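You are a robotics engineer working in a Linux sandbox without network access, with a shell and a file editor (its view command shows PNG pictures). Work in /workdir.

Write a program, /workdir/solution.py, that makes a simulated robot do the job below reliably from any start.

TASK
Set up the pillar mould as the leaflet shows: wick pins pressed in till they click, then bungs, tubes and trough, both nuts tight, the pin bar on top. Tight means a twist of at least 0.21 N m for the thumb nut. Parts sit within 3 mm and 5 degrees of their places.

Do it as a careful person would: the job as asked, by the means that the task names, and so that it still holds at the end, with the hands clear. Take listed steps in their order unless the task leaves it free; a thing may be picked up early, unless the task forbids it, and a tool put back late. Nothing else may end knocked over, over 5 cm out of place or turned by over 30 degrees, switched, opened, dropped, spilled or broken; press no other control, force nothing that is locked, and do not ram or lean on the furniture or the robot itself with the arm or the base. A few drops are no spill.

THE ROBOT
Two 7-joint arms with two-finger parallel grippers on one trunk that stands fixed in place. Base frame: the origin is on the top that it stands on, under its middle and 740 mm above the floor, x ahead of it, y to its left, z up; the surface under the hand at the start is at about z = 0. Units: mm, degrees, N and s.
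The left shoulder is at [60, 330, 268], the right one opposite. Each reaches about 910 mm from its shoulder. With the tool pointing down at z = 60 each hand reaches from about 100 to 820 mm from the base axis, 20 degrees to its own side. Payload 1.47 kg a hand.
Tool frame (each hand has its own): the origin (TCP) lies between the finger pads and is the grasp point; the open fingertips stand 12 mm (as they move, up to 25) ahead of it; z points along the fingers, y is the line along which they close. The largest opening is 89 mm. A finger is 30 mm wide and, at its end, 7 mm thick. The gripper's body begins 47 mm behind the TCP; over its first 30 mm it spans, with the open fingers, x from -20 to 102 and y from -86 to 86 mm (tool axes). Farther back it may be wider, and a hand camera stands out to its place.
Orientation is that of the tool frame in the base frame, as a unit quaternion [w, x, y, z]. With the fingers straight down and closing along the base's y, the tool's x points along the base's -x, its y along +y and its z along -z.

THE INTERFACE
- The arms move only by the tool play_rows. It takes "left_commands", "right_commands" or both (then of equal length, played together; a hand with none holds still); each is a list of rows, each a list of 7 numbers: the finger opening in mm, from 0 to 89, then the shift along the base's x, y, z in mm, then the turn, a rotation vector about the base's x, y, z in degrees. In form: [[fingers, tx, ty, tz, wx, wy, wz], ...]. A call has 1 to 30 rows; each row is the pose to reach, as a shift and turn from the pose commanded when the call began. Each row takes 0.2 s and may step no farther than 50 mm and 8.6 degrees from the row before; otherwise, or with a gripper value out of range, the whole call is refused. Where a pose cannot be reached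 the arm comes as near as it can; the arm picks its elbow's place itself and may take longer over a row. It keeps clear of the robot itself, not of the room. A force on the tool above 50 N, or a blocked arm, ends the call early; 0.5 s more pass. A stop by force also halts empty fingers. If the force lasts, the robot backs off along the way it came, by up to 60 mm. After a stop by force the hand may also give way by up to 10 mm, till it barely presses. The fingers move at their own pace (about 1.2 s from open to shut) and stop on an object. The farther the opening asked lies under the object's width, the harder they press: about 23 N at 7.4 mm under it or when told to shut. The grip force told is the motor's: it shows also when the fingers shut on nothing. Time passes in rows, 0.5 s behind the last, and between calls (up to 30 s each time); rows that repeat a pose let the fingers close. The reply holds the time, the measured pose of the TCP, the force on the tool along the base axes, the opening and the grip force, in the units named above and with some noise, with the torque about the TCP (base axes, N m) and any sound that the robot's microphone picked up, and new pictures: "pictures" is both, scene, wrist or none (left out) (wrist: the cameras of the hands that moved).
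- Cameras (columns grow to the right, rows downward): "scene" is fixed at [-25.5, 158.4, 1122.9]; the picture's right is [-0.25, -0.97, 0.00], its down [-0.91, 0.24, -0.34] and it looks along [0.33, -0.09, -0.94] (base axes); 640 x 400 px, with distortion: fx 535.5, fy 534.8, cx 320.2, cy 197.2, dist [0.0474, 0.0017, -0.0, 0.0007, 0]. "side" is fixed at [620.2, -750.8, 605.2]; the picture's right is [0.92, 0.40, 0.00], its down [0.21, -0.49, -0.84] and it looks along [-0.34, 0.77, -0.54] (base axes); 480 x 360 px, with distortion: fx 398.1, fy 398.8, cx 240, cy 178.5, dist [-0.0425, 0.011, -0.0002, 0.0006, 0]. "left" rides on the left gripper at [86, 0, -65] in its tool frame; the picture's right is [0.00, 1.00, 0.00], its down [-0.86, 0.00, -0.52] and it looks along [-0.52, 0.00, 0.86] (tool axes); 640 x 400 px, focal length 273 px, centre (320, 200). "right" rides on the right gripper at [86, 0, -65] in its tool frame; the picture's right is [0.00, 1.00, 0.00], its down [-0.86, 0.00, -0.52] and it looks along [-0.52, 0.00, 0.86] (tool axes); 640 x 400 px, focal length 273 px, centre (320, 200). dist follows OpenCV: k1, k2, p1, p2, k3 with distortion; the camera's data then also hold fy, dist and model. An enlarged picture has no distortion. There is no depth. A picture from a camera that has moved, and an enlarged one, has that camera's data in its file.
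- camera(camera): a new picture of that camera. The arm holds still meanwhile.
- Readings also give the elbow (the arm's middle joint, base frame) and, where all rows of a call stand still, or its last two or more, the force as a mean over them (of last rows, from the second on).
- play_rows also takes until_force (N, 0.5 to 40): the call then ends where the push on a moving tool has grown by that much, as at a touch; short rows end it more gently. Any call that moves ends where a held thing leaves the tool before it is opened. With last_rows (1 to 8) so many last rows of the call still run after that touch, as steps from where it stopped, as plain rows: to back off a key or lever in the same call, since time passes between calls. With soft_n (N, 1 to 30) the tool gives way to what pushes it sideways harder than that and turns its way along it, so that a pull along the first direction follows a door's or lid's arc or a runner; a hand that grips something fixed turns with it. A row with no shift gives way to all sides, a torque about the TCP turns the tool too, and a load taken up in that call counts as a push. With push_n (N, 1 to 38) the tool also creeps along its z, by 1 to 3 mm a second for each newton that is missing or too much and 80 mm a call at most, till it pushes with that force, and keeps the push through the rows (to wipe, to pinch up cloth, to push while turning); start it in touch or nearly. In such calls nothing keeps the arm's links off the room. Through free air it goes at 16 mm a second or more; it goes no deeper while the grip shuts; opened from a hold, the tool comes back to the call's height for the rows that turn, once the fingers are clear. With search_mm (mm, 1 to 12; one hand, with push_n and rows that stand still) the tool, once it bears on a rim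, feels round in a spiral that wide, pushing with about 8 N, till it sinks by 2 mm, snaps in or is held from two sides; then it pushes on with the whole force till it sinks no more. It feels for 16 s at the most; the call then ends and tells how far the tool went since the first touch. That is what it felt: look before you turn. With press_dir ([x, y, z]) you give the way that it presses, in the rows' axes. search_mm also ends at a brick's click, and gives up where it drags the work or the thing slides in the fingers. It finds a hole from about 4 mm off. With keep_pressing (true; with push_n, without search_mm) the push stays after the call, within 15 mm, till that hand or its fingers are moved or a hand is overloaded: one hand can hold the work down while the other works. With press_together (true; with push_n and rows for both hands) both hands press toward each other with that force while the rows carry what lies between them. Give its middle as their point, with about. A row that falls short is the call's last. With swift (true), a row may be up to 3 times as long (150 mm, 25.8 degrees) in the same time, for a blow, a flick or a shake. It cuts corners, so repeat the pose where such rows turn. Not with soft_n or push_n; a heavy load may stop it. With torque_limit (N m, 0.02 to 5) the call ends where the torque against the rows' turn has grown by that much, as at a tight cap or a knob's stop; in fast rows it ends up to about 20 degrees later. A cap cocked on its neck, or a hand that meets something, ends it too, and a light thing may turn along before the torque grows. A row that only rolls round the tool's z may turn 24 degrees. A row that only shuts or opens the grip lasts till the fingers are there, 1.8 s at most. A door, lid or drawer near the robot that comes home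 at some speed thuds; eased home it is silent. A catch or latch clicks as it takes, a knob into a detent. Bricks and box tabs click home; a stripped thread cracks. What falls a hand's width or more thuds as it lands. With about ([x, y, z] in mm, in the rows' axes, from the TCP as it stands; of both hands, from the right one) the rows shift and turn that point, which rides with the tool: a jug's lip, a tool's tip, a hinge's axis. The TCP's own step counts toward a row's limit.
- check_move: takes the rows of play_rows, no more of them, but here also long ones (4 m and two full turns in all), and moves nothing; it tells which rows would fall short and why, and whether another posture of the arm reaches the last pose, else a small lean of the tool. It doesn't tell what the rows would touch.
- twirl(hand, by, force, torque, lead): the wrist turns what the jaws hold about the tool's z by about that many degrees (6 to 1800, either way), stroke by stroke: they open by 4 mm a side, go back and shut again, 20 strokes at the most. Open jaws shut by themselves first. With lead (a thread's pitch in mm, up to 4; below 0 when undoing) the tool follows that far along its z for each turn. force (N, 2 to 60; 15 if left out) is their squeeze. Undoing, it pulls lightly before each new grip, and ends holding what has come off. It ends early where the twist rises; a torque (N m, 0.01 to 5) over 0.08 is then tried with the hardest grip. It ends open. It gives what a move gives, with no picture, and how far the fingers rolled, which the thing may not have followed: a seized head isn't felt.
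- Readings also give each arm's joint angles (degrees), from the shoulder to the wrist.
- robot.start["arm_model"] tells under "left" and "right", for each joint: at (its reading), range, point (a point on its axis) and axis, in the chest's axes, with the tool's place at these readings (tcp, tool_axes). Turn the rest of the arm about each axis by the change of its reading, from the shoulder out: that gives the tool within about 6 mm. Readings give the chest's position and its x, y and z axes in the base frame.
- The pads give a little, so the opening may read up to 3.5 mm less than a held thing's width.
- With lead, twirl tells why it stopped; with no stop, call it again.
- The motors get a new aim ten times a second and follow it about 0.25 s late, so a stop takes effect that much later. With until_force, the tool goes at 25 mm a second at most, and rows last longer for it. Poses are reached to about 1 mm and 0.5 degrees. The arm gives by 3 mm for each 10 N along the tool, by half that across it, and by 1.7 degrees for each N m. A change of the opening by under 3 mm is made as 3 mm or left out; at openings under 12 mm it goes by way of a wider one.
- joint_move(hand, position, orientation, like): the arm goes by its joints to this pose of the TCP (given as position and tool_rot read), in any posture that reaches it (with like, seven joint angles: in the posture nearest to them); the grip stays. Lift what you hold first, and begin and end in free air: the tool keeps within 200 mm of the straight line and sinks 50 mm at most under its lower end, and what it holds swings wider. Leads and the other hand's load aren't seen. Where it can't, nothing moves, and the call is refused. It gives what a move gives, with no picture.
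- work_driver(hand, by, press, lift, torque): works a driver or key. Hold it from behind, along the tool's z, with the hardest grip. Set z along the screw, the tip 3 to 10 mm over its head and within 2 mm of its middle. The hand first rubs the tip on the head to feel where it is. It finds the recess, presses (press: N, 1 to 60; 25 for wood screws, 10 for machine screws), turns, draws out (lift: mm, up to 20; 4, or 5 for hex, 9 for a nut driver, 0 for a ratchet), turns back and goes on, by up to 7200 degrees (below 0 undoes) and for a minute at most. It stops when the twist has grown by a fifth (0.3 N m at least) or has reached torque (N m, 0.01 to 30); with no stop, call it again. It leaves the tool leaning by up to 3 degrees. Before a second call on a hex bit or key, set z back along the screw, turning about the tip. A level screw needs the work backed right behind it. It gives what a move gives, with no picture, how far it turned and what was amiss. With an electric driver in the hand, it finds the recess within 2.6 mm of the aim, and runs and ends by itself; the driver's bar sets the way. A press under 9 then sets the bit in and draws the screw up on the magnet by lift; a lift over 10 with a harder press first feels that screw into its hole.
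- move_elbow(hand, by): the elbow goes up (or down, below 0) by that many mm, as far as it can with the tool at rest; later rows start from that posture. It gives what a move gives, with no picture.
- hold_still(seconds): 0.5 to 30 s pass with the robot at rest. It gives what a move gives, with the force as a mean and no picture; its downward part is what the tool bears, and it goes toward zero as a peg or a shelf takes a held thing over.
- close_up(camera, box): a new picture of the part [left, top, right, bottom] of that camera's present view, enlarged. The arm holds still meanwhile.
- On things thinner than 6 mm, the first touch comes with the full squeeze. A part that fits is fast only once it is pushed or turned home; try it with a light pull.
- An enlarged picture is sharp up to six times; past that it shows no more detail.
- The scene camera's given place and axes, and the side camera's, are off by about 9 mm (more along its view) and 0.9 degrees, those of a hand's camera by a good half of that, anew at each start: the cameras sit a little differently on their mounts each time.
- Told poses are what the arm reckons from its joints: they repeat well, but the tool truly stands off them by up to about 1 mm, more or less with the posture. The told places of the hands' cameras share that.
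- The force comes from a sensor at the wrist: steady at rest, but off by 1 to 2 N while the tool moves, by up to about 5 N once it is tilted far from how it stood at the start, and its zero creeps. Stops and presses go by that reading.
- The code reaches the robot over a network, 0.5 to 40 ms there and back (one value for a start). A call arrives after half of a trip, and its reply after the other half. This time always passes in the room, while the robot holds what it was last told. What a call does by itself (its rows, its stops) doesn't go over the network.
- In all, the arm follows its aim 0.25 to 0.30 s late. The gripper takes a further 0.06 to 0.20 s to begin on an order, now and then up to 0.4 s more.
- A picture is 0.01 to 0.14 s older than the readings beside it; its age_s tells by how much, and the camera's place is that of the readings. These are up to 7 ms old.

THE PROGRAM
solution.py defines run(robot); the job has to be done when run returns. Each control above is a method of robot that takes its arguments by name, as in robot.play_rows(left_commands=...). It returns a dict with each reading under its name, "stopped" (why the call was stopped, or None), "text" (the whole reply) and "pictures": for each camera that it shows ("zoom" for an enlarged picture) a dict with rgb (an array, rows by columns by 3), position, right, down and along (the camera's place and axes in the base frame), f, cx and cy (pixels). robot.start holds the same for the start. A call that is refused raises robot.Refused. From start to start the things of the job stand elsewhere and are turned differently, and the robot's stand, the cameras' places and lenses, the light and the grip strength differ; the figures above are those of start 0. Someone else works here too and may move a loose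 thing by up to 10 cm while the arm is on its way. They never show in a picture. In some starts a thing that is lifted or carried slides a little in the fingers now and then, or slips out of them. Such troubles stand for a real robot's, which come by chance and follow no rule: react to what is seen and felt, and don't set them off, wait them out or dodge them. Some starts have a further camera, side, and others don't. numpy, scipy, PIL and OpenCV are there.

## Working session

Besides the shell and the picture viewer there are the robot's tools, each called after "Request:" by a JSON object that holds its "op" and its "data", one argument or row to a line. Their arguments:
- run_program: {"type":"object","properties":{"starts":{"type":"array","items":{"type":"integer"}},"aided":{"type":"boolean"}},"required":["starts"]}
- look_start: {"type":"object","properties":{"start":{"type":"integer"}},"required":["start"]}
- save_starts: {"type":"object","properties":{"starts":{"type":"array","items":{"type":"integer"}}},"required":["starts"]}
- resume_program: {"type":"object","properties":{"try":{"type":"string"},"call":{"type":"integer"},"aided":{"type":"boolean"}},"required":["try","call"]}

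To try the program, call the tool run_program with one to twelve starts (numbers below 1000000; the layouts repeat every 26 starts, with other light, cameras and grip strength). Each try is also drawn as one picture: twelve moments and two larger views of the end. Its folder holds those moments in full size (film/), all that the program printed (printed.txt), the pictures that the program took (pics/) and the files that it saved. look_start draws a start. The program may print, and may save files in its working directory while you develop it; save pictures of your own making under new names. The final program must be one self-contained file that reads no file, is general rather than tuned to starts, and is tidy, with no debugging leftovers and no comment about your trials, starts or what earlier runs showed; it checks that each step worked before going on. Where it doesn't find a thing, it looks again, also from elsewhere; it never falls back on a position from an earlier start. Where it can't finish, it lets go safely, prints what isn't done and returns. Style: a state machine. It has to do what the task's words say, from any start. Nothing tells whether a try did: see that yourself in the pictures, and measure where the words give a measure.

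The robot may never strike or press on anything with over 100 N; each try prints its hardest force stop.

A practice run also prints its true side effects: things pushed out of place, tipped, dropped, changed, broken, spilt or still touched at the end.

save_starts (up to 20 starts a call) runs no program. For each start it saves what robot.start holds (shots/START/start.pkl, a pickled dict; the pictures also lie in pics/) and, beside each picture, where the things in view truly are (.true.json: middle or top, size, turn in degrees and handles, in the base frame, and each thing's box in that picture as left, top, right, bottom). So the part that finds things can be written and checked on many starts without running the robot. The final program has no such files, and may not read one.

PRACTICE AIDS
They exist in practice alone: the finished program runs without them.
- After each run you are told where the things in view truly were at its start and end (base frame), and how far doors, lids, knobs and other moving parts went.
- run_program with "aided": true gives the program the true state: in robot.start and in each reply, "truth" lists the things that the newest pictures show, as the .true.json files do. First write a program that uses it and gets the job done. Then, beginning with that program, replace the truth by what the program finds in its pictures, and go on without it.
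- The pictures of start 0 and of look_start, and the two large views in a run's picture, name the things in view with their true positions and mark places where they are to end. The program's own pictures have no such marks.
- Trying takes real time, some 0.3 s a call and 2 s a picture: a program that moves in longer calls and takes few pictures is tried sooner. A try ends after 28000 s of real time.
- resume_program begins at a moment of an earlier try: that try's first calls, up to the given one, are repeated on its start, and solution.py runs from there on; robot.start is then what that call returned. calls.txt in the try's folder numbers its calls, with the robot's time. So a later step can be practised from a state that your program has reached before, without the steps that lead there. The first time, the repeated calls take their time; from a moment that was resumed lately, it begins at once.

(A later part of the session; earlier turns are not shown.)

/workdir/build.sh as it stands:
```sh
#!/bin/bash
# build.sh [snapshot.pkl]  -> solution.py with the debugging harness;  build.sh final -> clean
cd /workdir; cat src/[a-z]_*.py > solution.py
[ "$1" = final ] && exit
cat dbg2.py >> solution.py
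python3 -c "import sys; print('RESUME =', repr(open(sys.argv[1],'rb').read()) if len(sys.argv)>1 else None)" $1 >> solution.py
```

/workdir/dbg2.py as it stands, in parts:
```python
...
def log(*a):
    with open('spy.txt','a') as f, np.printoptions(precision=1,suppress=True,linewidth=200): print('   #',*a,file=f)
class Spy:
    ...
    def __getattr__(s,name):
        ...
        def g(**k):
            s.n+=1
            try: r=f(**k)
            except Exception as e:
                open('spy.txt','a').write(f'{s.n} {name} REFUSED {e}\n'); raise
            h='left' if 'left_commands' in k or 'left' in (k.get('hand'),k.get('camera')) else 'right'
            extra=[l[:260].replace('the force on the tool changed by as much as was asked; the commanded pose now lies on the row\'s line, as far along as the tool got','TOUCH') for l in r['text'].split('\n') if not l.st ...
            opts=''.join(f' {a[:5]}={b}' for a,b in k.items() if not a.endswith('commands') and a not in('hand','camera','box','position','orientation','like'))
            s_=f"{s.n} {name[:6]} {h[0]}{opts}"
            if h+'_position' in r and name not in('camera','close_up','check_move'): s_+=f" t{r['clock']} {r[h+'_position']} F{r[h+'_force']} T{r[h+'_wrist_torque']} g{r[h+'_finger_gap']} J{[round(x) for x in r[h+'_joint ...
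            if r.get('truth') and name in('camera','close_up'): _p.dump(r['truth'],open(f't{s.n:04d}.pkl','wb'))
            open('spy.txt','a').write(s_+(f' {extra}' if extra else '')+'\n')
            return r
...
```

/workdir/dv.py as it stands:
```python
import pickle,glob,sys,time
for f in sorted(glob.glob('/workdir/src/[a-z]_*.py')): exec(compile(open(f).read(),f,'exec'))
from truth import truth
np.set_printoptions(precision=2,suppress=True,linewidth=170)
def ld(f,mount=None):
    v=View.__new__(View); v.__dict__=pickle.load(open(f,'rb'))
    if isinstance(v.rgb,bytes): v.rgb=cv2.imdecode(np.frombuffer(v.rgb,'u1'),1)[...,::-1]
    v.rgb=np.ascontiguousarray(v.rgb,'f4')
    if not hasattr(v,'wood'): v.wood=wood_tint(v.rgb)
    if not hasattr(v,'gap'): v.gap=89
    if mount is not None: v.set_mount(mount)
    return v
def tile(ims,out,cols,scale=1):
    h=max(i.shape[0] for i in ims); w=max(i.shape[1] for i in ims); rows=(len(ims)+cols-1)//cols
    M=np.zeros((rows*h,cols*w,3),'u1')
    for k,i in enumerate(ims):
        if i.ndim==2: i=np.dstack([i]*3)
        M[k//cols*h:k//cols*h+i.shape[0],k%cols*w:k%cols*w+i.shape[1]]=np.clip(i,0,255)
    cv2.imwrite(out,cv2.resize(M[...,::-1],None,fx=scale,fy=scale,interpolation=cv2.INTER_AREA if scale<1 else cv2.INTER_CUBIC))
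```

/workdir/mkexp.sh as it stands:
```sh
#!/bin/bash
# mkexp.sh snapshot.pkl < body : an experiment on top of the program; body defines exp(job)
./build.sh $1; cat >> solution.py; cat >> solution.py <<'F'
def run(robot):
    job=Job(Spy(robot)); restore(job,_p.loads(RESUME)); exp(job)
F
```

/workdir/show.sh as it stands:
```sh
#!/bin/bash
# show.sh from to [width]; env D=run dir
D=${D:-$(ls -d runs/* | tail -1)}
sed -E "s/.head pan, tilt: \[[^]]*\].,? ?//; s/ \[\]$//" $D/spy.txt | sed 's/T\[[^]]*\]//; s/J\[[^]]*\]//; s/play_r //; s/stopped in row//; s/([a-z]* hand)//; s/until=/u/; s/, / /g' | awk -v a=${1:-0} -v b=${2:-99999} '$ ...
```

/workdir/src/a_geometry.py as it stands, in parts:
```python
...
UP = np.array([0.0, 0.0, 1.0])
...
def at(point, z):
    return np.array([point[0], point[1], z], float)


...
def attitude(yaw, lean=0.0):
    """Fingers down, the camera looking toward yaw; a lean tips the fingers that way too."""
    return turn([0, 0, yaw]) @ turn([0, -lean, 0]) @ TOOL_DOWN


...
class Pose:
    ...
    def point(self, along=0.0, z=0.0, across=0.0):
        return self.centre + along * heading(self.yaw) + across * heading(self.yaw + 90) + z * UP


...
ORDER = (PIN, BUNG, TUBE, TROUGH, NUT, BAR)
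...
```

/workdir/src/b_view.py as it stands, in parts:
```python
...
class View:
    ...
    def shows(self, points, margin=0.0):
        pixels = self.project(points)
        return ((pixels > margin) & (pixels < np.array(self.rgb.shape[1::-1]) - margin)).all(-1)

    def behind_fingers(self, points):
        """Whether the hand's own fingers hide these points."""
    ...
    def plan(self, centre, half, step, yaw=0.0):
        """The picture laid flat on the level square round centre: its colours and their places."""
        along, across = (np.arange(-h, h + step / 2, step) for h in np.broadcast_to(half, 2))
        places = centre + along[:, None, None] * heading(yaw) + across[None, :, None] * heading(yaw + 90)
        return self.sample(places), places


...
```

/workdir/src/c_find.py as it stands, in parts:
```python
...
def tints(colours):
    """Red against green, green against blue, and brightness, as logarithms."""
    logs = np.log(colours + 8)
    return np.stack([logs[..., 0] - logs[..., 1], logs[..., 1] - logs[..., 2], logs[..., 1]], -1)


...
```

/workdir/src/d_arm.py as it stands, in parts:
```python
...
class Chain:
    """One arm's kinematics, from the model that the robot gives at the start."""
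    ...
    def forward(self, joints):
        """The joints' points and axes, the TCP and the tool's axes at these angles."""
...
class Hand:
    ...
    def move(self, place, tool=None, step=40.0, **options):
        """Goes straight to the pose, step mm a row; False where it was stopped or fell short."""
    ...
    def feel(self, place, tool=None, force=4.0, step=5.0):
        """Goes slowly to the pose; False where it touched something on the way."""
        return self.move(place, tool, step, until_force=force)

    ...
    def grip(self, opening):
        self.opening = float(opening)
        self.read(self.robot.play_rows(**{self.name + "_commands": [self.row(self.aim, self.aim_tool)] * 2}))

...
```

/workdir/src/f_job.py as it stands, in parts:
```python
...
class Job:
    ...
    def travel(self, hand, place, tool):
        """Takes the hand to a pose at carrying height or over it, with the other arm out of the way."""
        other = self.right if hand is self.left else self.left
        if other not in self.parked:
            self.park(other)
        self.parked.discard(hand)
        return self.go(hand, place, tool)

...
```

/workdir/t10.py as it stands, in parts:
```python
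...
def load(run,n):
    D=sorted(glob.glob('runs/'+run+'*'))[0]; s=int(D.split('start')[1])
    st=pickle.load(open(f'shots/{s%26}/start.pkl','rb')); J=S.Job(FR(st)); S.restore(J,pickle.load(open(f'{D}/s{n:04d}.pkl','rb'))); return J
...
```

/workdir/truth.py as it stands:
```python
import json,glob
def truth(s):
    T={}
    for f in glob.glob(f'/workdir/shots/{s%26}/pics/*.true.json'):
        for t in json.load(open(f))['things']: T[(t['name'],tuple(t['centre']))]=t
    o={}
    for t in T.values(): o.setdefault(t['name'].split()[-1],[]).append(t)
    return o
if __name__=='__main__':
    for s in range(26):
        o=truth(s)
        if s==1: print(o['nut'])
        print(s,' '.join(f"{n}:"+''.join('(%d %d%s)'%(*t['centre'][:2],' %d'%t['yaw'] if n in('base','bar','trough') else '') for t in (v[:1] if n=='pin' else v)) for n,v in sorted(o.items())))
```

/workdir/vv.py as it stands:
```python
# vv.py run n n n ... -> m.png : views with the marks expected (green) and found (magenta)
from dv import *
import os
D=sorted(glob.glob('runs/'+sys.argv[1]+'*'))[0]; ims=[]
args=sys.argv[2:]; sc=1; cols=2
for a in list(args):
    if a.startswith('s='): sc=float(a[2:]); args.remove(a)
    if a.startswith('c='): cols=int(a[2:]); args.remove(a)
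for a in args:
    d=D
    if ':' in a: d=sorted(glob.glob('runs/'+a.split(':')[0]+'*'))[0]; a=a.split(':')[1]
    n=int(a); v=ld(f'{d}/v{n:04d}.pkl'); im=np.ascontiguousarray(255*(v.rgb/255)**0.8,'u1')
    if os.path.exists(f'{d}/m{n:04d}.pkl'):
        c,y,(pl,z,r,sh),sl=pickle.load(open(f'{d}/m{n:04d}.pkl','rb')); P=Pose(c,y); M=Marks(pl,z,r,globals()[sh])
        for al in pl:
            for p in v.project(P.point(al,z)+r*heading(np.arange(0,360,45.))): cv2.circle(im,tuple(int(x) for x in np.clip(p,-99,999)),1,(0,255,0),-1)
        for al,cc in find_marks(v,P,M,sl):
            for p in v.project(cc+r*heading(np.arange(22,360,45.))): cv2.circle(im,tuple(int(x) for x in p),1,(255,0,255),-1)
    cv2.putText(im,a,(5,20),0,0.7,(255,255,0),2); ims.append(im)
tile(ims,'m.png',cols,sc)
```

View /workdir/runs/031_start27/film.png

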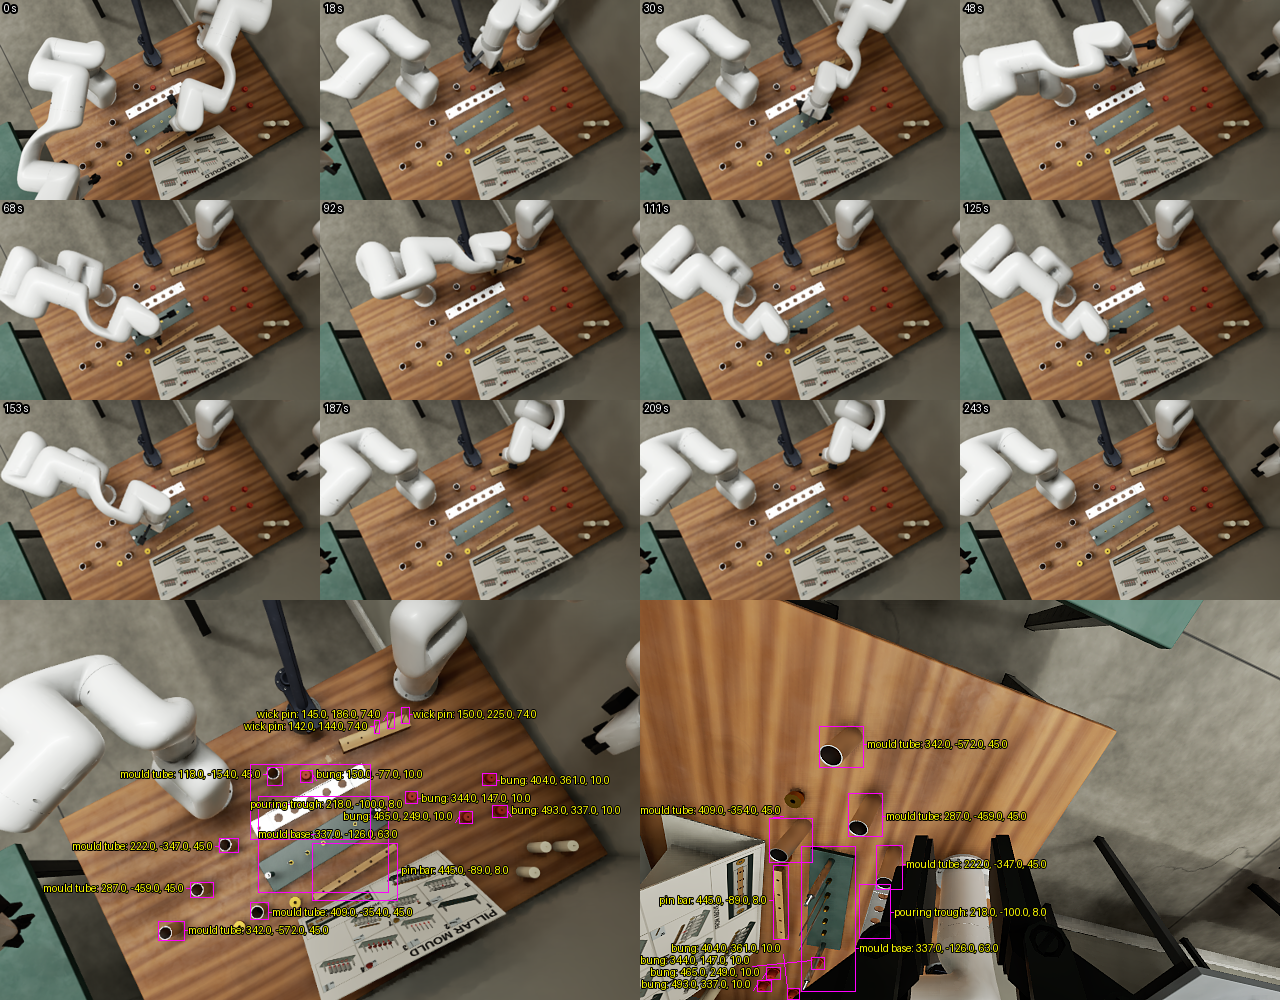

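```bash
cd /workdir && for s in 27 28 30 32 34 39 44 46 47 51; do echo -n "$s: "; grep "# mount" runs/031_start$s/spy.txt | head -1 | awk '{print $NF}'; done | paste -s; python3 vv.py 031_start37 8 10 031_start41:8 031_start41:10 031_start27:10 031_start27:12 s=0.55 c=3; D=runs/031_start27 ./show.sh 7 16 70 | grep -v '#'
```

```text
27: 536.0	28: 828.0	30: 540.0	32: 832.0	34: 684.0	39: 728.0	44: 836.0	46: 624.0	47: 632.0	51: 672.0
7 joint_ l t11.3 [427.2 231.5 379.7] F[0.3 0.0 0.0]  g88.8 
9 joint_ l t13.0 [422.0 447.7 380.2] F[0.3 0.0 0.1]  g88.8 
11 l t13.9 [416.9 460.2 380.1] F[0.3 0.1 0.3]  g88.8 
13 joint_ l t16.0 [342.3 75.7 379.5] F[0.5 0.2 0.1]  g88.8 
15 joint_ l t17.5 [152.6 -17.6 380.0] F[0.8 -0.3 -0.2]  g88.8 
16 l t18.3 [145.7 12.0 379.5] F[0.2 0.4 -0.3]  g88.8 
```

View /workdir/m.png

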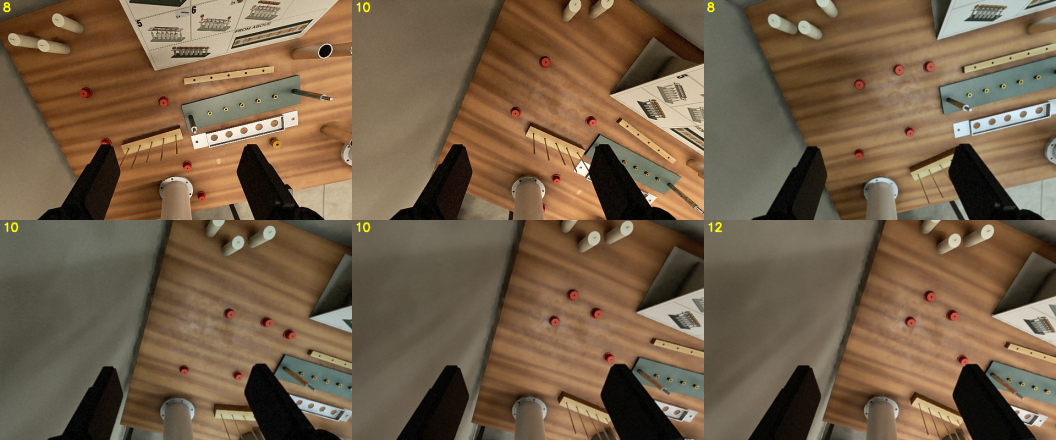

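```bash
cd /workdir && cat > t14.py <<'F'
from dv import *
st=pickle.load(open('shots/1/start.pkl','rb')); ch=Chain(st,'left')
for q in ([58,-41,0,151,5,84,-160],[60,-40,-2,146,4,88,-159],[60,-38,-2,141,4,92,-159],[55,-40,2,148,6,86,-162],[24,-55,0,156,12,89,-131],[58,-41,2,147,0,89,-5],[57,-40,2,141,0,93,-5],[51,-42,7,150,3,87,-8]):
    p,a,t,T=ch.forward(np.array(q,float)); print(q,p[3].round(),a[3].round(2),round(p[3,1]+85*abs(a[3,1])+50))
for s in (27,28,30,32,34,37,39,41,44,46,47,51):
    V=[ld(f'runs/031_start{s}/v{n:04d}.pkl') for n in (8,)]
    v=V[0]; col,pl=v.plan(np.array([330.,680,0]),(200,300),4.0); seen=v.shows(pl)&~v.behind_fingers(pl)
    t=tints(col); sat=np.where(seen,t[...,0]+t[...,1],np.nan); ok=seen.sum(0)>30
    pr=np.nanmedian(sat[:,ok],0); y=pl[0,ok,1]
    print(s,'to',y[-1],'wood %.2f'%(v.wood[0]+v.wood[1]),' '.join('%2d'%(100*x) for x in pr[::6]))
F
python3 t14.py 2>&1 | grep -v Warn;  grep -h "^11 \|^12 " runs/031_start37/spy.txt | grep -o "J\[[^]]*\]"
```

```text
[58, -41, 0, 151, 5, 84, -160] [-21. 459. 524.] [0.85 0.53 0.  ] 554
[60, -40, -2, 146, 4, 88, -159] [-13. 459. 526.] [ 0.85  0.52 -0.02] 554
[60, -38, -2, 141, 4, 92, -159] [ -8. 451. 531.] [ 0.85  0.52 -0.02] 546
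[55, -40, 2, 148, 6, 86, -162] [-27. 450. 526.] [0.83 0.55 0.02] 547
[24, -55, 0, 156, 12, 89, -131] [-132.  415.  479.] [0.41 0.91 0.  ] 543
[58, -41, 2, 147, 0, 89, -5] [-22. 458. 524.] [0.86 0.51 0.02] 552
[57, -40, 2, 141, 0, 93, -5] [-22. 453. 526.] [0.85 0.52 0.02] 548
[51, -42, 7, 150, 3, 87, -8] [-44. 448. 521.] [0.83 0.55 0.08] 545
27 to 904.0 wood 0.79 96 102 100 101 103 106 109 23 29 29 29 29 28 28 28 27 27 28 27 27 27 27
Traceback (most recent call last):
  File "/workdir/t14.py", line 6, in <module>
    V=[ld(f'runs/031_start{s}/v{n:04d}.pkl') for n in (8,)]
       ~~^^^^^^^^^^^^^^^^^^^^^^^^^^^^^^^^^^^
  File "/workdir/dv.py", line 6, in ld
    v=View.__new__(View); v.__dict__=pickle.load(open(f,'rb'))
                                                 ~~~~^^^^^^^^
FileNotFoundError: [Errno 2] No such file or directory: 'runs/031_start28/v0008.pkl'
J[-54, -32, 2, 127, -2, 70, -1]
J[-57, -32, 5, 125, -3, 72, -2]
```

```bash
cd /workdir && cat > t14.py <<'F'
from dv import *
import re
def leftviews(D):
    n=[int(l.split()[0]) for l in open(D+'/spy.txt') if re.match(r'\d+ camera l',l)][:3]
    return [ld(f'{D}/v{k:04d}.pkl') for k in n]
if __name__=='__main__':
  for s in (27,28,30,32,34,37,39,41,44,46,47,51):
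    v=leftviews(f'runs/031_start{s}')[0]; col,pl=v.plan(np.array([330.,680,0]),(200,300),4.0); seen=v.shows(pl)&~v.behind_fingers(pl)
    t=tints(col); sat=np.where(seen,t[...,0]+t[...,1],np.nan); ok=seen.sum(0)>30
    pr=np.nanmedian(sat[:,ok],0); y=pl[0,ok,1]
    print(s,'to',y[-1],'wood %.2f'%(v.wood[0]+v.wood[1]),' '.join('%2d'%(100*x) for x in pr[::6]))
F
python3 t14.py 2>&1 | grep -v Warn
```

```text
27 to 904.0 wood 0.79 96 102 100 101 103 106 109 23 29 29 29 29 28 28 28 27 27 28 27 27 27 27
28 to 908.0 wood 0.89 92 96 98 101 100 103 103 107 107 114 112 107 109 111 110 109 112 115 114 27 32 34 34
30 to 908.0 wood 0.84 102 104 105 106 107 110 116 27 32 32 32 31 32 31 31 30 30 30 30 31 31 30 30
32 to 908.0 wood 0.88 89 94 95 98 97 100 102 105 102 105 107 104 107 108 108 107 107 112 111 26 28 32 32
34 to 908.0 wood 0.72 81 82 86 91 88 88 89 93 94 89 91 96 94  9 15 16 16 16 16 16 16 15 15
37 to 908.0 wood 0.95 113 115 116 119 118 117 123 125 124 123 127 134 136 40 45 46 46 46 46 45 45 44 44
39 to 900.0 wood 0.84 90 92 91 92 92 97 99 96 98 102 99 99 102 106 101 23 28 29 29 29 29 29
41 to 904.0 wood 0.69 84 89 90 88 90 94 99 10 17 17 17 17 16 15 15 15 15 14 14 14 14 14
44 to 900.0 wood 0.90 83 97 102 103 104 107 111 113 114 114 115 117 118 116 121 116 116 119 121 40 37 41
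46 to 904.0 wood 0.76 88 90 90 88 90 92 92 93 99 99 50 16 19 20 20 20 19 19 19 19 18 18
47 to 912.0 wood 0.82 98 102 102 99 101 104 105 105 108 109 65 27 30 30 30 30 30 30 30 30 29 29 29
51 to 904.0 wood 0.87 99 100 101 106 104 102 111 114 109 107 111 116 97 29 32 32 33 33 33 32 32 32
```

```bash
cd /workdir && ./brief.sh 031_start32 031_start51 031_start44 031_start46 | cut -c1-220 | grep -v -E "^[0-9]+: (pin.* T115.. ppp SNAP@[0-9]+|tube.* T10[78].[0-9]|bung [-0-9]+ . \([-0-9 ]+\))$"
```

```text
== 031_start32
52: bar -100 l (420 139) RELAY nomark@60 [grasp->choose]
62: bar -100 l (420 139) RELAY [approach->choose]
115: pin 0 l (293 546) T116.2 ppp SNAP@136
169: pin 100 l (268 622) T121.9 T122.1 T114.6 ppp SNAP@196
223: bung -50 l (110 580) POP@245
273: bung 50 l (122 218) lean-30 RELAY slid(0.8,-0.0,0.0)@291 SHORT@293 SHORT@294 THUD@295 SHORT@296
297: bung 50 l (151 113) no-bung@302 [approach->look_again]
327: bung 50 l (155 267) lean30 RELAY nomark@337 [grasp->choose]
339: bung 50 l (155 267) lean30 RELAY nomark@345 [grasp->choose]
347: bung 50 l (155 267) lean30 RELAY nomark@353 [grasp->choose]
355: bung 50 l (155 267) lean30 RELAY nomark@361 [grasp->choose]
363: bung 50 l (155 267) lean30 RELAY nomark@369 [grasp->choose]
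371: bung 50 l (155 267) lean30 RELAY nomark@377 [grasp->choose] END real 872
== 031_start51
51: pin -100 l (311 287) T122.0 T123.5 T114.9 ppp SNAP@81
116: pin 0 l (297 367) T121.5 ppp SNAP@139
168: pin 100 l (284 444) T116.1 ppp SNAP@191
194: bung -100 l (384 251) slid(-1.1,-0.2,0.0)@209 POP@214
242: bung 0 l (197 272) lean-30 RELAY nomark@260 T36.5
266: bung 0 l (197 109) [approach->choose]
271: bung 0 l (197 109) nomark@294
295: bung 50 l (-6 124) lean-15 RELAY THUD@314 LEFT@314
320: bung 50 l (198 110) [approach->choose]
325: bung 50 l (536 305) lean-15 RELAY T35.5
347: bung 50 l (532 328) [approach->choose]
350: bung 50 l (531 330) END real 1074
== 031_start44
52: trough -100 l (234 200) lean-15 RELAY BLOCKED@74
104: pin -50 l (260 475) T116.1 ppp SNAP@127
202: bung -100 l (455 541) T162.0 POP@222 THUD@223
276: bung 50 l (400 703) T147.4 POP@296 SNAP@297
300: bung 100 l (198 438) lean-15 RELAY T35.2
324: bung 100 l (197 549) [approach->choose]
329: bung 100 l (200 554) nomark@353
429: tube -50 r (183 -176) lean-15 RELAY nomark@447 T92.1
453: tube -50 l (213 -128) [approach->choose]
483: tube -100 r (120 -175) lean-15 RELAY nomark@502 T92.2
508: tube -100 l (213 -128) [approach->choose]
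538: trough 0 l (178 99) slid(0.8,-0.1,-0.1)@555 T131.9
564: nut -160 l (244 -14) T161.5 w157 w154 w152 w153!
596: nut 160 l (280 -128) T161.9 w157 w154 w151 w154!
628: bar 0 l (432 203) T168.2 POP, POP@649 SNAP, SNAP@650 T167.7 POP, POP@652 SNAP@653 T166.3 POP, POP, POP@655 SNAP, SNAP@656 T165.4 POP, POP@658 SNAP@659 T176.2 T181.8 T176.3 T176.3 T180.8 T181.0 T176.2 T181.0 T176.3 T
== 031_start46
51: bar -100 r (429 -27) RELAY T29.9
123: pin 0 l (302 314) T114.7 ppp SNAP@146
175: pin 100 l (275 390) T115.4 ppppp SNAP@200
299: bung 100 l (101 208) lean30 RELAY T35.6
348: tube 100 r (342 -306) T109.1
373: tube 50 r (90 -46) lean-15 RELAY nomark@391 T93.1
397: tube 50 l (134 -58) [approach->choose]
428: tube 0 r (102 -150) lean-15 RELAY nomark@447 T92.4
453: tube 0 l (133 -83) [approach->choose]
484: tube -50 r (128 -213) lean15 RELAY slid(1.1,0.3,0.0)@503 T92.7
509: tube -50 r (132 -85) [approach->choose]
536: tube -100 r (258 -328) lean-15 RELAY nomark@554 T92.6
560: tube -100 r (309 -322) [approach->choose]
589: trough 0 l (228 24) T132.4
614: nut -160 r (121 30) slid(0.9,0.0,0.0)@632 T163.3 T163.5 T162.9 w159 w157 w154 w154!
655: nut 160 r (202 -407) lean15 RELAY [grasp->choose]
669: nut 160 r (205 -410) lean-15 RELAY [grasp->choose]
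684: nut 160 r (205 -410) lean-15 RELAY [grasp->choose]
696: nut 160 r (205 -410) lean-15 RELAY [grasp->choose]
708: nut 160 r (205 -410) lean-15 RELAY [grasp->choose]
720: nut 160 r (204 -410) lean-15 RELAY [grasp->choose]
732: nut 160 r (204 -410) lean-15 RELAY [grasp->choose]
744: nut 160 r (204 -410) lean-15 RELAY [grasp->choose] END real 1694
```

```bash
cd /workdir && cat > t15.py <<'F'
# true in-hand offsets of the held thing at each picture taken while holding
from dv import *
import re,os
for D in sorted(glob.glob('runs/031_*')):
    kind=None; hold=None; out=[]
    for l in open(D+'/spy.txt'):
        if '# PLAN' in l: kind=l.split()[2]; hold=None; first=None
        if '# hold' in l: hold=np.array([float(x) for x in re.findall(r'-?\d+\.\d*',l.split(']')[0])])
        if 'let_go' in l or 'set_down -> ' in l or '-> press' in l or '-> tighten' in l: hold=None
        m=re.match(r'(\d+) (close_|camera)',l)
        if m and hold is not None and os.path.exists(f'{D}/t{int(m.group(1)):04d}.pkl'):
            n=int(m.group(1)); v=pickle.load(open(f'{D}/v{n:04d}.pkl','rb')); T=[t for t in pickle.load(open(f'{D}/t{n:04d}.pkl','rb')) if kind in t['name'] and 'rack' not in t['name'] and (kind!='pin' or 'wick' in t['name'])]
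            K={k.name:k for k in ORDER}[kind]; exp=v['tcp']+v['tool']@hold+UP*K.height/2
            if T:
                t=min(T,key=lambda t:np.linalg.norm(t['centre']-exp)); d=v['tool'].T@(t['centre']-exp)
                if 1.6<np.linalg.norm(d)<60: out.append(f"{n}:{kind}{d.round(1)} {t['size']}")
    print(D[-7:],' '.join(out))
F
python3 t15.py; python3 -c "
import pickle; print(pickle.load(open('/workdir/runs/031_start28/t0089.pkl','rb'))[-1])"
```

```text
start27 
start28 
start30 120:pin[2.8 0.2 0.3] [4.0, 4.0, 135.0] 122:pin[2.4 0.4 0.5] [4.0, 4.0, 135.0] 158:pin[ 3.3 -0.2  1. ] [4.0, 4.0, 135.0] 160:pin[2.9 0.1 0.6] [4.0, 4.0, 135.0] 203:pin[ 1.4  0.3 -0.7] [4.0, 4.0, 135.0] 230:bung[ 2.2  1.1 -0.8] [34.0, 34.0, 20.0] 232:bung[ 1.8  0.8 -0.2] [34.0, 34.0, 20.0] 376:tube[1.2 1.2 0.5] [32.0, 32.0, 90.0] 378:tube[0.9 1.5 0.9] [32.0, 32.0, 90.0] 424:tube[ 2.   0.7 -0.3] [32.0, 32.0, 90.0] 426:tube[ 2.6  0.6 -0.8] [32.0, 32.0, 90.0] 452:tube[1.3 0.7 0.6] [32.0, 32.0, 90.0] 477:tube[ 1.8  0.8 -0. ] [32.0, 32.0, 90.0]
start32 
start34 210:pin[ 1.8 -0.  -0. ] [4.0, 4.0, 135.0] 212:pin[ 1.8 -0.  -0.2] [4.0, 4.0, 135.0] 349:bung[-1.7 -0.4  0.7] [34.0, 34.0, 20.0]
start37 
start39 166:pin[-0.7 -0.7 21.5] [4.0, 4.0, 135.0] 168:pin[-1.   0.1 21. ] [4.0, 4.0, 135.0]
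start41 
start44 368:tube[ 1.6  0.1 -0.6] [32.0, 32.0, 90.0] 396:tube[ 1.7  0.6 -0.3] [32.0, 32.0, 90.0] 473:tube[ 1.5  0.4 -0.1] [32.0, 32.0, 90.0] 530:tube[ 1.5  1.4 -0.4] [32.0, 32.0, 90.0]
start46 138:pin[ 2.4 -0.4 -0.3] [4.0, 4.0, 135.0] 140:pin[ 2.3 -0.2  0.2] [4.0, 4.0, 135.0] 190:pin[-1.9 -0.1  0.3] [4.0, 4.0, 135.0] 391:tube[-0.5  2.6 -0.2] [32.0, 32.0, 90.0] 526:tube[-0.1  1.6  0.1] [32.0, 32.0, 90.0] 554:tube[-1.3  1.6 -0.3] [32.0, 32.0, 90.0] 579:tube[-1.1  1.8  0.4] [32.0, 32.0, 90.0]
start47 
start51 131:pin[ 3.3 -0.  -0.1] [4.0, 4.0, 135.0] 133:pin[3.6 0.5 0.4] [4.0, 4.0, 135.0] 183:pin[-1.8 -0.6  0.4] [4.0, 4.0, 135.0]
{'name': 'wick pin', 'centre': [265.0, 485.0, 74.0], 'size': [4.0, 4.0, 135.0], 'yaw': 86.0, 'tilt': 2, 'foot_top_z': [6.0, 141.0]}
```

```bash
cd /workdir && D=runs/031_start51 ./show.sh 306 319 150;  D=runs/031_start39 ./show.sh 160 169 100; D=runs/031_start32 ./show.sh 288 296 230;  D=runs/031_start44 ./show.sh 68 76 250; python3 vv.py 031_start28 89 031_start39:166 031_start39:140 031_start34:157 031_start30:120 031_start51:131 s=0.5 c=3
```

```text
306 l t505.5 [-13.2 123.1 35.5] F[-0.3 -0.3 0.6]  g20.7 
   # > grasp -> lift
   # marks 307 r2.25 0:0.0,0.1
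308 l t506.7 [-13.2 123.5 64.3] F[0.0 -0.1 -0.7]  g20.7 
309 l t508.4 [-67.2 138.7 274.7] F[-0.1 -0.2 -1.0]  g20.7 
   # hold [-7.3 -0.1 34.8] 194.96
   # > lift -> set_down
310 l t510.5 [157.8 -10.9 274.7] F[0.0 -0.2 -0.9]  g20.7 
311 joint_ l t512.0 [157.0 52.3 275.0] F[0.6 -0.4 -0.7]  g20.7 
312 l t512.7 [147.1 80.8 275.3] F[0.5 -0.3 -0.6]  g20.7 
   # marks 313 r2.25 0:-0.3,-0.1
   # slid (array([-0.2 -0.1 -0.1]) 0.0)
314 l u4.0 t518.2 [174.5 97.5 153.4] F[0.1 -0.4 -0.9]  g7.6  ['heard: thud' ' 26 : the held thing left the tool; the commanded pose is now the measure
315 l u3 t524.8 [185.1 103.1 95.1] F[0.2 -0.3 -0.6]  g7.6 
316 l u3 t531.3 [194.7 108.9 36.5] F[0.2 -0.3 -0.5]  g7.6 
317 l u3 t532.4 [196.4 108.9 32.5] F[0.2 -0.5 -0.5]  g7.6 
318 l t534.0 [196.4 108.9 32.5] F[0.2 -0.4 -0.9]  g41.6 
319 l t534.7 [195.8 108.6 65.0] F[0.5 -0.6 -0.5]  g41.6 
160 l u3 t278.5 [213.7 489.7 108.2] F[0.0 -0.2 -0.1]  g23.9 
161 l t280.1 [213.6 489.7 108.1] F[0.1 -0.3 0.0]  g4.0 
   # > grasp -> lift
162 l t282.2 [213.0 490.0 179.7] F[0.1 -0.1 -0.3]  g4.0 
163 l t283.4 [214.1 490.0 274.9] F[0.6 -0.2 -0.1]  g4.0 
   # hold [  0.5   0.  102.1] 210.01
   # > lift -> carry
164 l t284.3 [256.0 533.5 275.0] F[0.3 -0.1 -0.1]  g4.0 
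165 joint_ l t286.8 [323.4 146.4 276.1] F[0.3 -0.2 0.0]  g4.0 
   # slid None
167 l u4.0 t291.4 [323.3 146.6 179.6] F[0.1 -0.2 -0.3]  g4.0 
   # marks 168 r5.3 0:0.4,-0.1 50:0.4,-0.1 100:0.3,-0.1
   # > carry -> feed
169 l u4.0 t294.1 [323.0 146.0 136.4] F[0.5 -0.3 0.6]  g4.0  [' 10 : TOUCH']
288 l t485.6 [294.8 189.4 274.9] F[0.9 -1.0 0.8]  g20.5 
289 joint_ l t487.9 [246.7 104.4 275.2] F[1.3 -1.4 -0.1]  g20.5 
290 l t489.3 [170.3 197.2 274.7] F[1.4 -1.3 0.3]  g20.5 
   # marks 291 r2.25 0:-0.2,-0.9
   # slid (array([ 0.8 -0.   0.4]) 0.0)
292 l u4.0 t496.7 [151.6 125.1 147.4] F[1.2 -1.3 0.3]  g20.5 
293 l u4.0 t497.6 [152.0 122.0 143.8] F[1.0 -1.5 0.2]  g20.5  ['left hand out of reach approached as far as the arm can: row 2 (row 2: joint 2 4 at its end (1 is at the shoulder); short by 6.0 mm and 0.0 degrees)']
294 l u3 t499.6 [152.3 116.7 132.8] F[0.6 -1.8 0.2]  g20.5  ['left hand out of reach approached as far as the arm can: row 7 (row 7: joint 2 4 at its end (1 is at the shoulder); short by 3.0 mm and 0.0 degrees)']
295 l t501.2 [151.5 117.3 133.1] F[0.8 -1.7 0.5]  g41.5  ['heard: thud']
296 l t502.0 [151.4 112.0 125.4] F[0.7 -1.5 0.4]  g41.5  ['left hand out of reach approached as far as the arm can: row 1 (row 1: joint 2 4 at its end (1 is at the shoulder); short by 29.0 mm and 0.0 degrees)']
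68 l t117.6 [255.2 117.7 275.3] F[-0.1 -0.1 -2.1]  g52.0 
69 joint_ l t122.1 [215.0 108.3 275.6] F[-1.3 0.6 -2.7]  g52.0 
70 l t123.0 [180.2 157.8 275.1] F[-1.0 0.4 -2.2]  g52.0 
   # marks 71 r11.6 -50:-0.3,1.0 0:-0.0,-1.0 50:-0.1,0.1
   # slid (array([-0.1  0.2 -0. ]) 0.12889845426417423)
72 l u4.0 t129.6 [178.2 119.5 132.4] F[-0.9 0.5 -2.5]  g52.0 
73 l u4.0 t133.3 [178.2 99.3 56.0] F[-1.2 0.5 -2.7]  g52.0 
74 l u3 t136.2 [177.9 99.5 36.5] F[-0.7 0.5 -2.9]  g52.0  [" 13 : the arm was blocked (arm near the robot's body); the commanded pose is now the measured one"]
75 l t137.3 [177.9 99.4 36.5] F[-0.6 0.6 -0.3]  g60.9 
76 l t138.1 [177.7 99.6 55.8] F[-0.9 0.4 -0.8]  g60.9 
```

View /workdir/m.png

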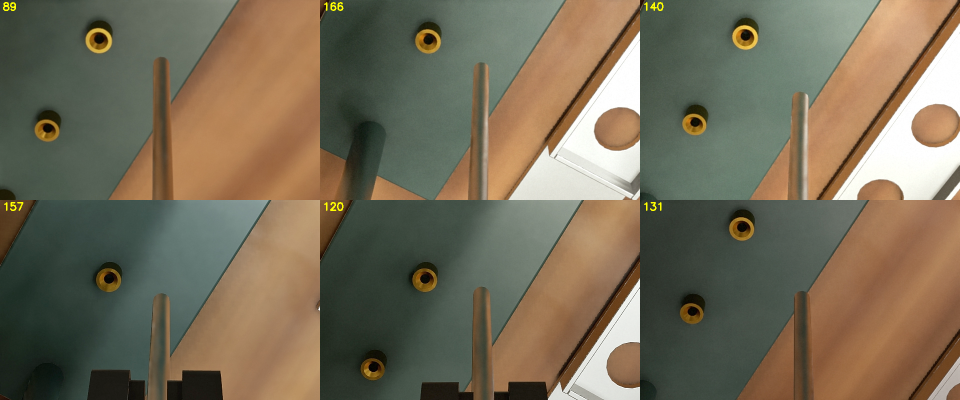

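```bash
cd /workdir && cat > t16.py <<'F'
import pickle,glob,sys,re,numpy as np
D=glob.glob('runs/'+sys.argv[1])[0]; a,b=int(sys.argv[2]),int(sys.argv[3]); last=None
for f in sorted(glob.glob(D+'/t*.pkl')):
    n=int(f[-8:-4])
    if a<=n<=b:
        T=[t for t in pickle.load(open(f,'rb')) if sys.argv[4] in t['name']]
        s=' '.join('(%d %d %d %s)'%(*t['centre'],'t%d'%t['tilt'] if 'tilt' in t else '') for t in sorted(T,key=lambda t:t['centre'][1]))
        if s and s!=last: print(n,s); last=s
F
python3 t16.py 031_start30 228 290 wick; D=runs/031_start30 ./show.sh 233 237 120; D=runs/031_start30 ./show.sh 258 262 120; python3 t16.py 031_start30 630 660 wick;  D=runs/031_start30 ./show.sh 647 654 150; python3 t16.py 031_start51 205 260 wick; grep -n "pop" runs/012_start0/spy.txt runs/015_start0/spy.txt | cut -c1-220 | head -5
```

```text
230 (339 -92 80 t0) (339 -42 80 t0) (339 8 80 t0)
233 r u4.0 t371.1 [338.3 -191.1 185.5] F[0.3 0.5 0.3]  g20.8  ['hardest press of base trunk or arm so far: 56 N']
234 r t371.9 [338.3 -191.1 185.5] F[0.3 0.6 0.3]  g20.8  ['hardest press of base trunk or arm so far: 56 N']
235 r u2 t374.3 [337.9 -191.0 163.9] F[0.2 0.7 0.3]  g26.9  ['heard: pop' 'hardest press of base trunk or arm so far: 56
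   # > feed -> let_go
236 r t375.7 [337.9 -191.1 163.9] F[0.2 0.8 0.5]  g41.9  ['heard: snap thud' 'hardest press of base trunk or arm so far:
237 r t376.6 [337.6 -191.0 190.5] F[0.3 0.6 0.1]  g41.9  ['hardest press of base trunk or arm so far: 56 N']
258 l u4.0 t411.2 [338.4 -142.1 187.3] F[-0.4 -0.1 -0.1]  g19.8  ['hardest press of base trunk or arm so far: 56 N']
259 l t411.9 [338.3 -142.1 187.3] F[-0.4 -0.2 -0.2]  g19.8  ['hardest press of base trunk or arm so far: 56 N']
260 l u2 t417.7 [338.0 -141.6 109.9] F[-0.2 -0.3 -0.1]  g25.9  ['heard: pop' 'hardest press of base trunk or arm so far:
   # > feed -> let_go
261 l t419.1 [338.0 -141.5 109.7] F[-0.1 -0.4 0.1]  g42.2  ['hardest press of base trunk or arm so far: 56 N']
262 l t420.6 [337.5 -141.5 190.2] F[-0.1 -0.7 -0.2]  g42.2  ['hardest press of base trunk or arm so far: 56 N']
630 (339 -92 80 t0) (339 -42 80 t0) (340 8 80 t0)
654 (339 -92 80 t0) (339 -42 80 t0) (339 8 80 t0)
   # marks 647 r11.6 -50:-0.4,0.9 0:-0.5,0.9 50:-0.5,1.0
   # > carry -> feed
648 r t1335.4 [339.0 -90.0 275.9] F[0.5 0.3 -0.3]  g17.9  ['hardest press of base trunk or arm so far: 56 N']
649 r u4.0 t1339.8 [338.5 -90.4 183.2] F[0.4 0.2 -0.1]  g17.9  ['hardest press of base trunk or arm so far: 56 N']
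650 r t1341.4 [337.4 -90.4 183.6] F[0.5 0.3 -0.1]  g17.9  ['hardest press of base trunk or arm so far: 56 N']
651 r u2.5 t1345.6 [337.4 -90.3 152.0] F[0.2 0.1 0.6]  g17.9  ['heard: pop pop pop pop' 'hardest press of base trunk or arm so far: 56 N' ' 18 : TOUCH
   # > feed -> let_go
652 r t1346.7 [337.4 -90.3 151.9] F[0.6 0.1 0.2]  g27.5  ['heard: snap snap snap' 'hardest press of base trunk or arm so far: 56 N']
653 r t1347.7 [337.5 -90.8 189.7] F[0.6 0.2 0.0]  g27.5  ['hardest press of base trunk or arm so far: 56 N']
   # marks 654 r3.4 -100:-1.3,0.6 -50:-1.2,0.2 0:-0.9,-0.0 50:-0.8,0.1
205 (286 58 80 t0) (288 108 80 t0) (289 158 80 t0)
runs/012_start0/spy.txt:40:40 play_r l  t86.0 [336.8, 33.1, 100.2] F[0.2, 0.0, 0.1] T[-0.01, 0.02, -0.01] g22.1/0.1 J[51, 0, -4, 140, 0, 40, -47] ['heard: pop']
runs/012_start0/spy.txt:50:50 play_r l  t106.7 [333.4, -16.9, 100.2] F[0.1, 0.0, -0.1] T[-0.01, 0.01, -0.01] g22.1/0.0 J[49, 6, 3, 133, 0, 41, -42] ['heard: pop']
runs/012_start0/spy.txt:77:77 play_r l  t145.0 [343.3, 132.1, 158.8] F[-0.1, -0.2, -0.2] T[0.01, -0.01, 0.0] g26.4/8.6 J[41, -19, -6, 148, -3, 51, -57] ['heard: pop']
runs/012_start0/spy.txt:90:90 play_r l  t166.7 [341.7, 82.4, 164.5] F[0.0, 0.0, -0.2] T[-0.02, 0.0, 0.0] g27.1/22.8 J[47, -14, -6, 142, -2, 51, -51] ['heard: pop']
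runs/012_start0/spy.txt:93:93 play_r l  t169.0 [341.6, 82.2, 155.5] F[-0.1, 0.3, -0.4] T[-0.05, -0.03, -0.01] g27.1/23.5 J[47, -13, -6, 143, -2, 49, -51] ['heard: pop']
```

```bash
cd /workdir && ls runs/031_start30/s02[01]*.pkl; sed -i "s/'left joints','right joints','head pan',/'left joints','right joints','head pan','hardest press',/" dbg2.py; ./mkexp.sh runs/031_start30/s0214.pkl <<'F'
def exp(job):
    h=job.left; R=job.room; rb=job.robot
    def tilt(slot):
        r=rb.camera(camera='left'); p=R.base.point(slot,80)
        T=[t for t in r['truth'] if 'wick' in t['name'] and np.linalg.norm(t['centre']-p)<20]
        log('truth',[(t['centre'],t.get('tilt'),t.get('foot_top_z')) for t in T])
    for slot,steps in ((0,(1,2,3,4,5,6,4,2,0)),(50,(3,8,12,6,0))):
        tool=attitude(R.base.yaw+30); p=R.base.point(slot,140)
        job.travel(h,at(p,275),tool); h.grip(24); h.feel(p,tool); h.grip(0); log('slot',slot)
        for s in steps:
            h.move(p+s*tool[:,1],tool)
        h.grip(24); h.move(p+40*UP); tilt(slot); h.move(p); h.grip(0)
        log('pull'); h.feel(p+6*UP,force=2.5,step=1); h.move(p); h.grip(24); h.move(at(p,200)); tilt(slot)
    slot=-50; tool=attitude(R.base.yaw+30); p=R.base.point(slot,160)
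    job.travel(h,at(p,275),tool); h.grip(24); h.feel(p,tool); log('finger push')
    for s in (9,11,12,13,14,16,19,13,11,0): h.move(p+s*tool[:,1],tool)
    h.move(at(p,200)); tilt(slot); h.move(at(p,140)); h.grip(0)
    log('pull'); h.feel(at(p,146),force=2.5,step=1); h.feel(at(p,152),force=8,step=1); h.move(at(p,140)); h.grip(24); h.move(at(p,200)); tilt(slot)
F
```

```text
runs/031_start30/s0200.pkl
runs/031_start30/s0205.pkl
runs/031_start30/s0208.pkl
runs/031_start30/s0211.pkl
runs/031_start30/s0214.pkl
runs/031_start30/s0218.pkl
```

Request:
{"op": "resume_program", "data": {
  "try": "runs/031_start30",
  "call": 214,
  "aided": true
}}

```text
start 30: the program ran to its end; ended at 418 s after 67 calls; force stops 0; side effects: none; picture: runs/032_start30/film.png
truly, at the start (base frame, mm): mould base middle [339.0, -92.0, 63.0], turned -90.0 degrees; bung middle [405.0, 411.0, 10.0], turned -57.0 degrees; mould tube middle [482.0, -349.0, 45.0], turned 12.0 degrees; bung middle [452.0, 41.0, 10.0], turned 121.0 degrees; mould tube middle [107.0, -135.0, 45.0], turned 14.0 degrees; bung middle [456.0, 102.0, 10.0], turned -89.0 degrees; mould tube middle [238.0, -386.0, 45.0], turned -45.0 degrees; bung middle [381.0, 137.0, 10.0], turned -175.0 degrees; mould tube middle [344.0, -331.0, 45.0], turned 22.0 degrees; bung middle [185.0, 335.0, 10.0], turned 151.0 degrees; mould tube middle [526.0, -534.0, 45.0], turned 16.0 degrees; pouring trough middle [227.0, -148.0, 8.0], turned -91.0 degrees; pin bar middle [448.0, -180.0, 8.0], turned -103.0 degrees; wick pin middle [203.0, 236.0, 74.0], turned 56.0 degrees; wick pin middle [180.0, 202.0, 74.0], turned 56.0 degrees; wick pin middle [159.0, 166.0, 74.0], turned 56.0 degrees
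truly, at the end (base frame, mm): mould base middle [339.0, -92.0, 63.0], turned -90.0 degrees; bung middle [405.0, 411.0, 10.0], turned -57.0 degrees; mould tube middle [482.0, -349.0, 45.0], turned 12.0 degrees; bung middle [452.0, 41.0, 10.0], turned 121.0 degrees; mould tube middle [107.0, -135.0, 45.0], turned 14.0 degrees; bung middle [456.0, 102.0, 10.0], turned -89.0 degrees; mould tube middle [238.0, -386.0, 45.0], turned -45.0 degrees; bung middle [381.0, 137.0, 10.0], turned -175.0 degrees; mould tube middle [344.0, -331.0, 45.0], turned 22.0 degrees; bung middle [185.0, 335.0, 10.0], turned 151.0 degrees; mould tube middle [526.0, -534.0, 45.0], turned 16.0 degrees; pouring trough middle [227.0, -148.0, 8.0], turned -91.0 degrees; pin bar middle [448.0, -180.0, 8.0], turned -103.0 degrees; wick pin middle [339.0, -92.0, 81.0], turned 156.0 degrees; wick pin middle [339.0, -42.0, 81.0], turned 155.0 degrees; wick pin middle [339.0, 8.0, 80.0], turned 178.0 degrees
```

```bash
cd /workdir && D=runs/032_start30 ./show.sh 0 70 110 | cut -d' ' -f1,3-
```

```text
1 l t341.8 [340.0 -92.0 274.3] F[-0.3 -0.2 -0.1]  g24.0 
2 t342.8 [339.9 -91.8 274.4] F[-0.2 -0.2 0.0]  g24.0 
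3 u4.0 t348.7 [339.5 -91.8 139.8] F[-0.2 -0.2 -0.2]  g24.0 
4 t350.3 [339.5 -91.7 139.9] F[-0.2 -0.1 -0.4]  g3.8  ['heard: pop']
  # slot 0
5 t351.1 [338.5 -92.1 139.8] F[0.2 -0.3 -0.1]  g3.8 
6 t351.8 [337.5 -92.9 139.9] F[0.7 0.8 0.1]  g3.8 
7 t352.6 [337.2 -93.2 141.2] F[1.6 0.1 0.6]  g3.8 
8 t353.4 [336.3 -94.1 140.9] F[2.2 0.8 2.1]  g3.8 
9 t354.1 [336.0 -93.7 140.9] F[3.3 0.5 1.7]  g3.8 
10 t355.0 [335.9 -94.3 141.0] F[3.2 2.2 3.9]  g3.8 
11 t355.8 [336.4 -93.8 141.0] F[2.6 1.7 4.0]  g3.8 
12 t356.6 [337.4 -93.4 141.1] F[2.0 1.4 3.9]  g3.8 
13 t357.3 [338.3 -92.5 140.8] F[1.2 0.5 4.0]  g3.5 
14 t359.1 [338.0 -92.5 140.8] F[0.0 -0.2 0.0]  g24.0 
15 t359.9 [338.3 -91.8 178.6] F[-0.2 -0.2 -0.3]  g24.0 
  # truth [([338.0 -93.0 81.0] 0 [13.0 148.0])]
17 t360.7 [339.1 -91.8 138.9] F[-0.3 -0.3 -0.2]  g24.0 
18 t362.2 [339.1 -91.6 138.6] F[0.1 -0.1 -0.3]  g3.5 
  # pull
19 u2.5 t364.2 [338.8 -92.6 144.9] F[-0.2 -0.4 -0.4]  g3.5 
20 t365.0 [339.5 -92.3 139.4] F[0.3 -0.1 0.0]  g3.5 
21 t366.4 [339.5 -92.3 139.3] F[-0.1 -0.3 0.0]  g24.0 
22 t367.3 [338.8 -91.4 199.5] F[-0.3 -0.5 -0.3]  g24.0 
  # truth [([338.0 -92.0 81.0] 0 [13.0 148.0])]
24 t368.3 [339.5 -91.5 273.9] F[-0.5 0.0 -1.0]  g24.0 
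25 t369.3 [339.4 -42.0 275.3] F[0.0 0.1 0.3]  g24.0 
26 t370.3 [339.5 -42.3 275.0] F[-0.1 -0.4 0.0]  g24.0 
27 u4.0 t376.4 [339.1 -41.8 139.9] F[-0.2 -0.3 0.1]  g24.0 
28 t378.0 [339.0 -41.8 139.9] F[-0.3 -0.3 0.1]  g3.8 
  # slot 50
29 t378.8 [337.8 -42.9 139.9] F[1.1 0.6 0.2]  g3.8  ['heard: pop']
30 t379.5 [334.8 -44.3 139.9] F[3.9 2.2 0.0]  g4.5 
31 t380.3 [331.0 -47.3 139.5] F[4.5 2.8 -0.2]  g4.8 
32 t381.1 [334.7 -44.5 139.9] F[4.3 2.0 -0.2]  g4.5 
33 t381.9 [338.3 -42.4 139.8] F[1.6 1.3 0.1]  g3.8 
34 t383.2 [337.9 -42.6 139.7] F[-0.4 -0.2 -0.2]  g24.0  ['heard: snap']
35 t384.2 [338.3 -43.0 180.2] F[-0.1 0.0 -0.3]  g24.0 
  # truth [([339.0 -42.0 80.0] 0 [12.0 147.0])]
37 t385.2 [338.6 -43.2 140.0] F[-0.4 -0.1 0.1]  g24.0 
38 t386.8 [338.7 -42.1 139.8] F[1.4 0.9 0.1]  g3.5  ['heard: pop']
  # pull
39 u2.5 t387.9 [339.4 -42.8 140.9] F[0.7 0.2 1.1]  g3.5  [' 3 : TOUCH']
40 t388.7 [338.9 -41.7 140.8] F[1.4 0.1 1.7]  g3.5 
41 t390.0 [339.0 -41.7 139.2] F[-0.3 0.0 -0.1]  g24.0 
42 t391.0 [338.4 -41.5 199.2] F[-0.3 0.0 -0.2]  g24.0 
  # truth [([339.0 -42.0 81.0] 0 [13.0 148.0])]
44 t392.0 [338.5 -41.5 274.3] F[-0.3 -0.1 -0.1]  g24.0 
45 l t393.2 [339.7 -141.9 274.6] F[-0.5 -0.3 0.0]  g24.0 
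46 t394.1 [339.7 -141.9 274.7] F[-0.4 0.0 -0.1]  g24.0 
47 u4.0 t399.3 [339.4 -141.9 160.1] F[-0.1 -0.4 0.1]  g24.0 
  # finger push
48 t400.1 [331.1 -146.3 160.0] F[-0.2 -0.4 -0.3]  g24.0 
49 t400.9 [330.1 -147.5 160.2] F[-0.4 -0.3 -0.2]  g24.0 
50 t401.6 [329.0 -147.7 159.9] F[-0.2 -0.3 -0.1]  g24.0  ['heard: pop']
51 t402.4 [327.6 -148.5 159.9] F[-0.2 -0.1 0.0]  g24.0 
52 t403.2 [327.8 -148.4 160.1] F[-0.1 -0.2 0.1]  g24.0 
53 t403.9 [325.7 -150.7 160.0] F[-0.2 -0.1 0.0]  g24.0 
54 t404.7 [322.5 -152.2 159.8] F[-0.3 -0.3 0.0]  g24.0 
55 t405.5 [327.7 -148.2 159.8] F[-0.3 -0.3 -0.1]  g24.0 
56 t406.2 [330.0 -147.0 159.7] F[-0.3 -0.2 -0.2]  g24.0 
57 t407.0 [339.2 -141.7 160.8] F[-0.3 -0.3 -0.2]  g24.0  ['heard: snap']
58 t407.8 [339.6 -142.0 200.2] F[-0.4 -0.2 -0.1]  g24.0 
  # truth
60 t408.8 [339.3 -142.5 140.2] F[-0.4 -0.5 0.4]  g24.0 
61 t410.4 [339.2 -142.4 140.0] F[-0.5 -0.5 0.0]  g3.8 
  # pull
62 u2.5 t411.5 [339.1 -142.2 140.9] F[-0.3 -0.4 2.3]  g3.8  ['heard: pop' ' 3 : TOUCH']
63 u8 t414.5 [339.6 -141.9 150.8] F[0.0 -0.1 -0.2]  g3.8 
64 t415.2 [339.4 -141.7 140.4] F[-0.8 -0.3 2.4]  g3.8 
65 t416.6 [339.5 -141.9 139.4] F[-0.2 -0.2 0.1]  g24.0 
66 t417.6 [339.0 -141.7 199.5] F[-0.1 -0.4 -0.3]  g24.0 
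  # truth
```

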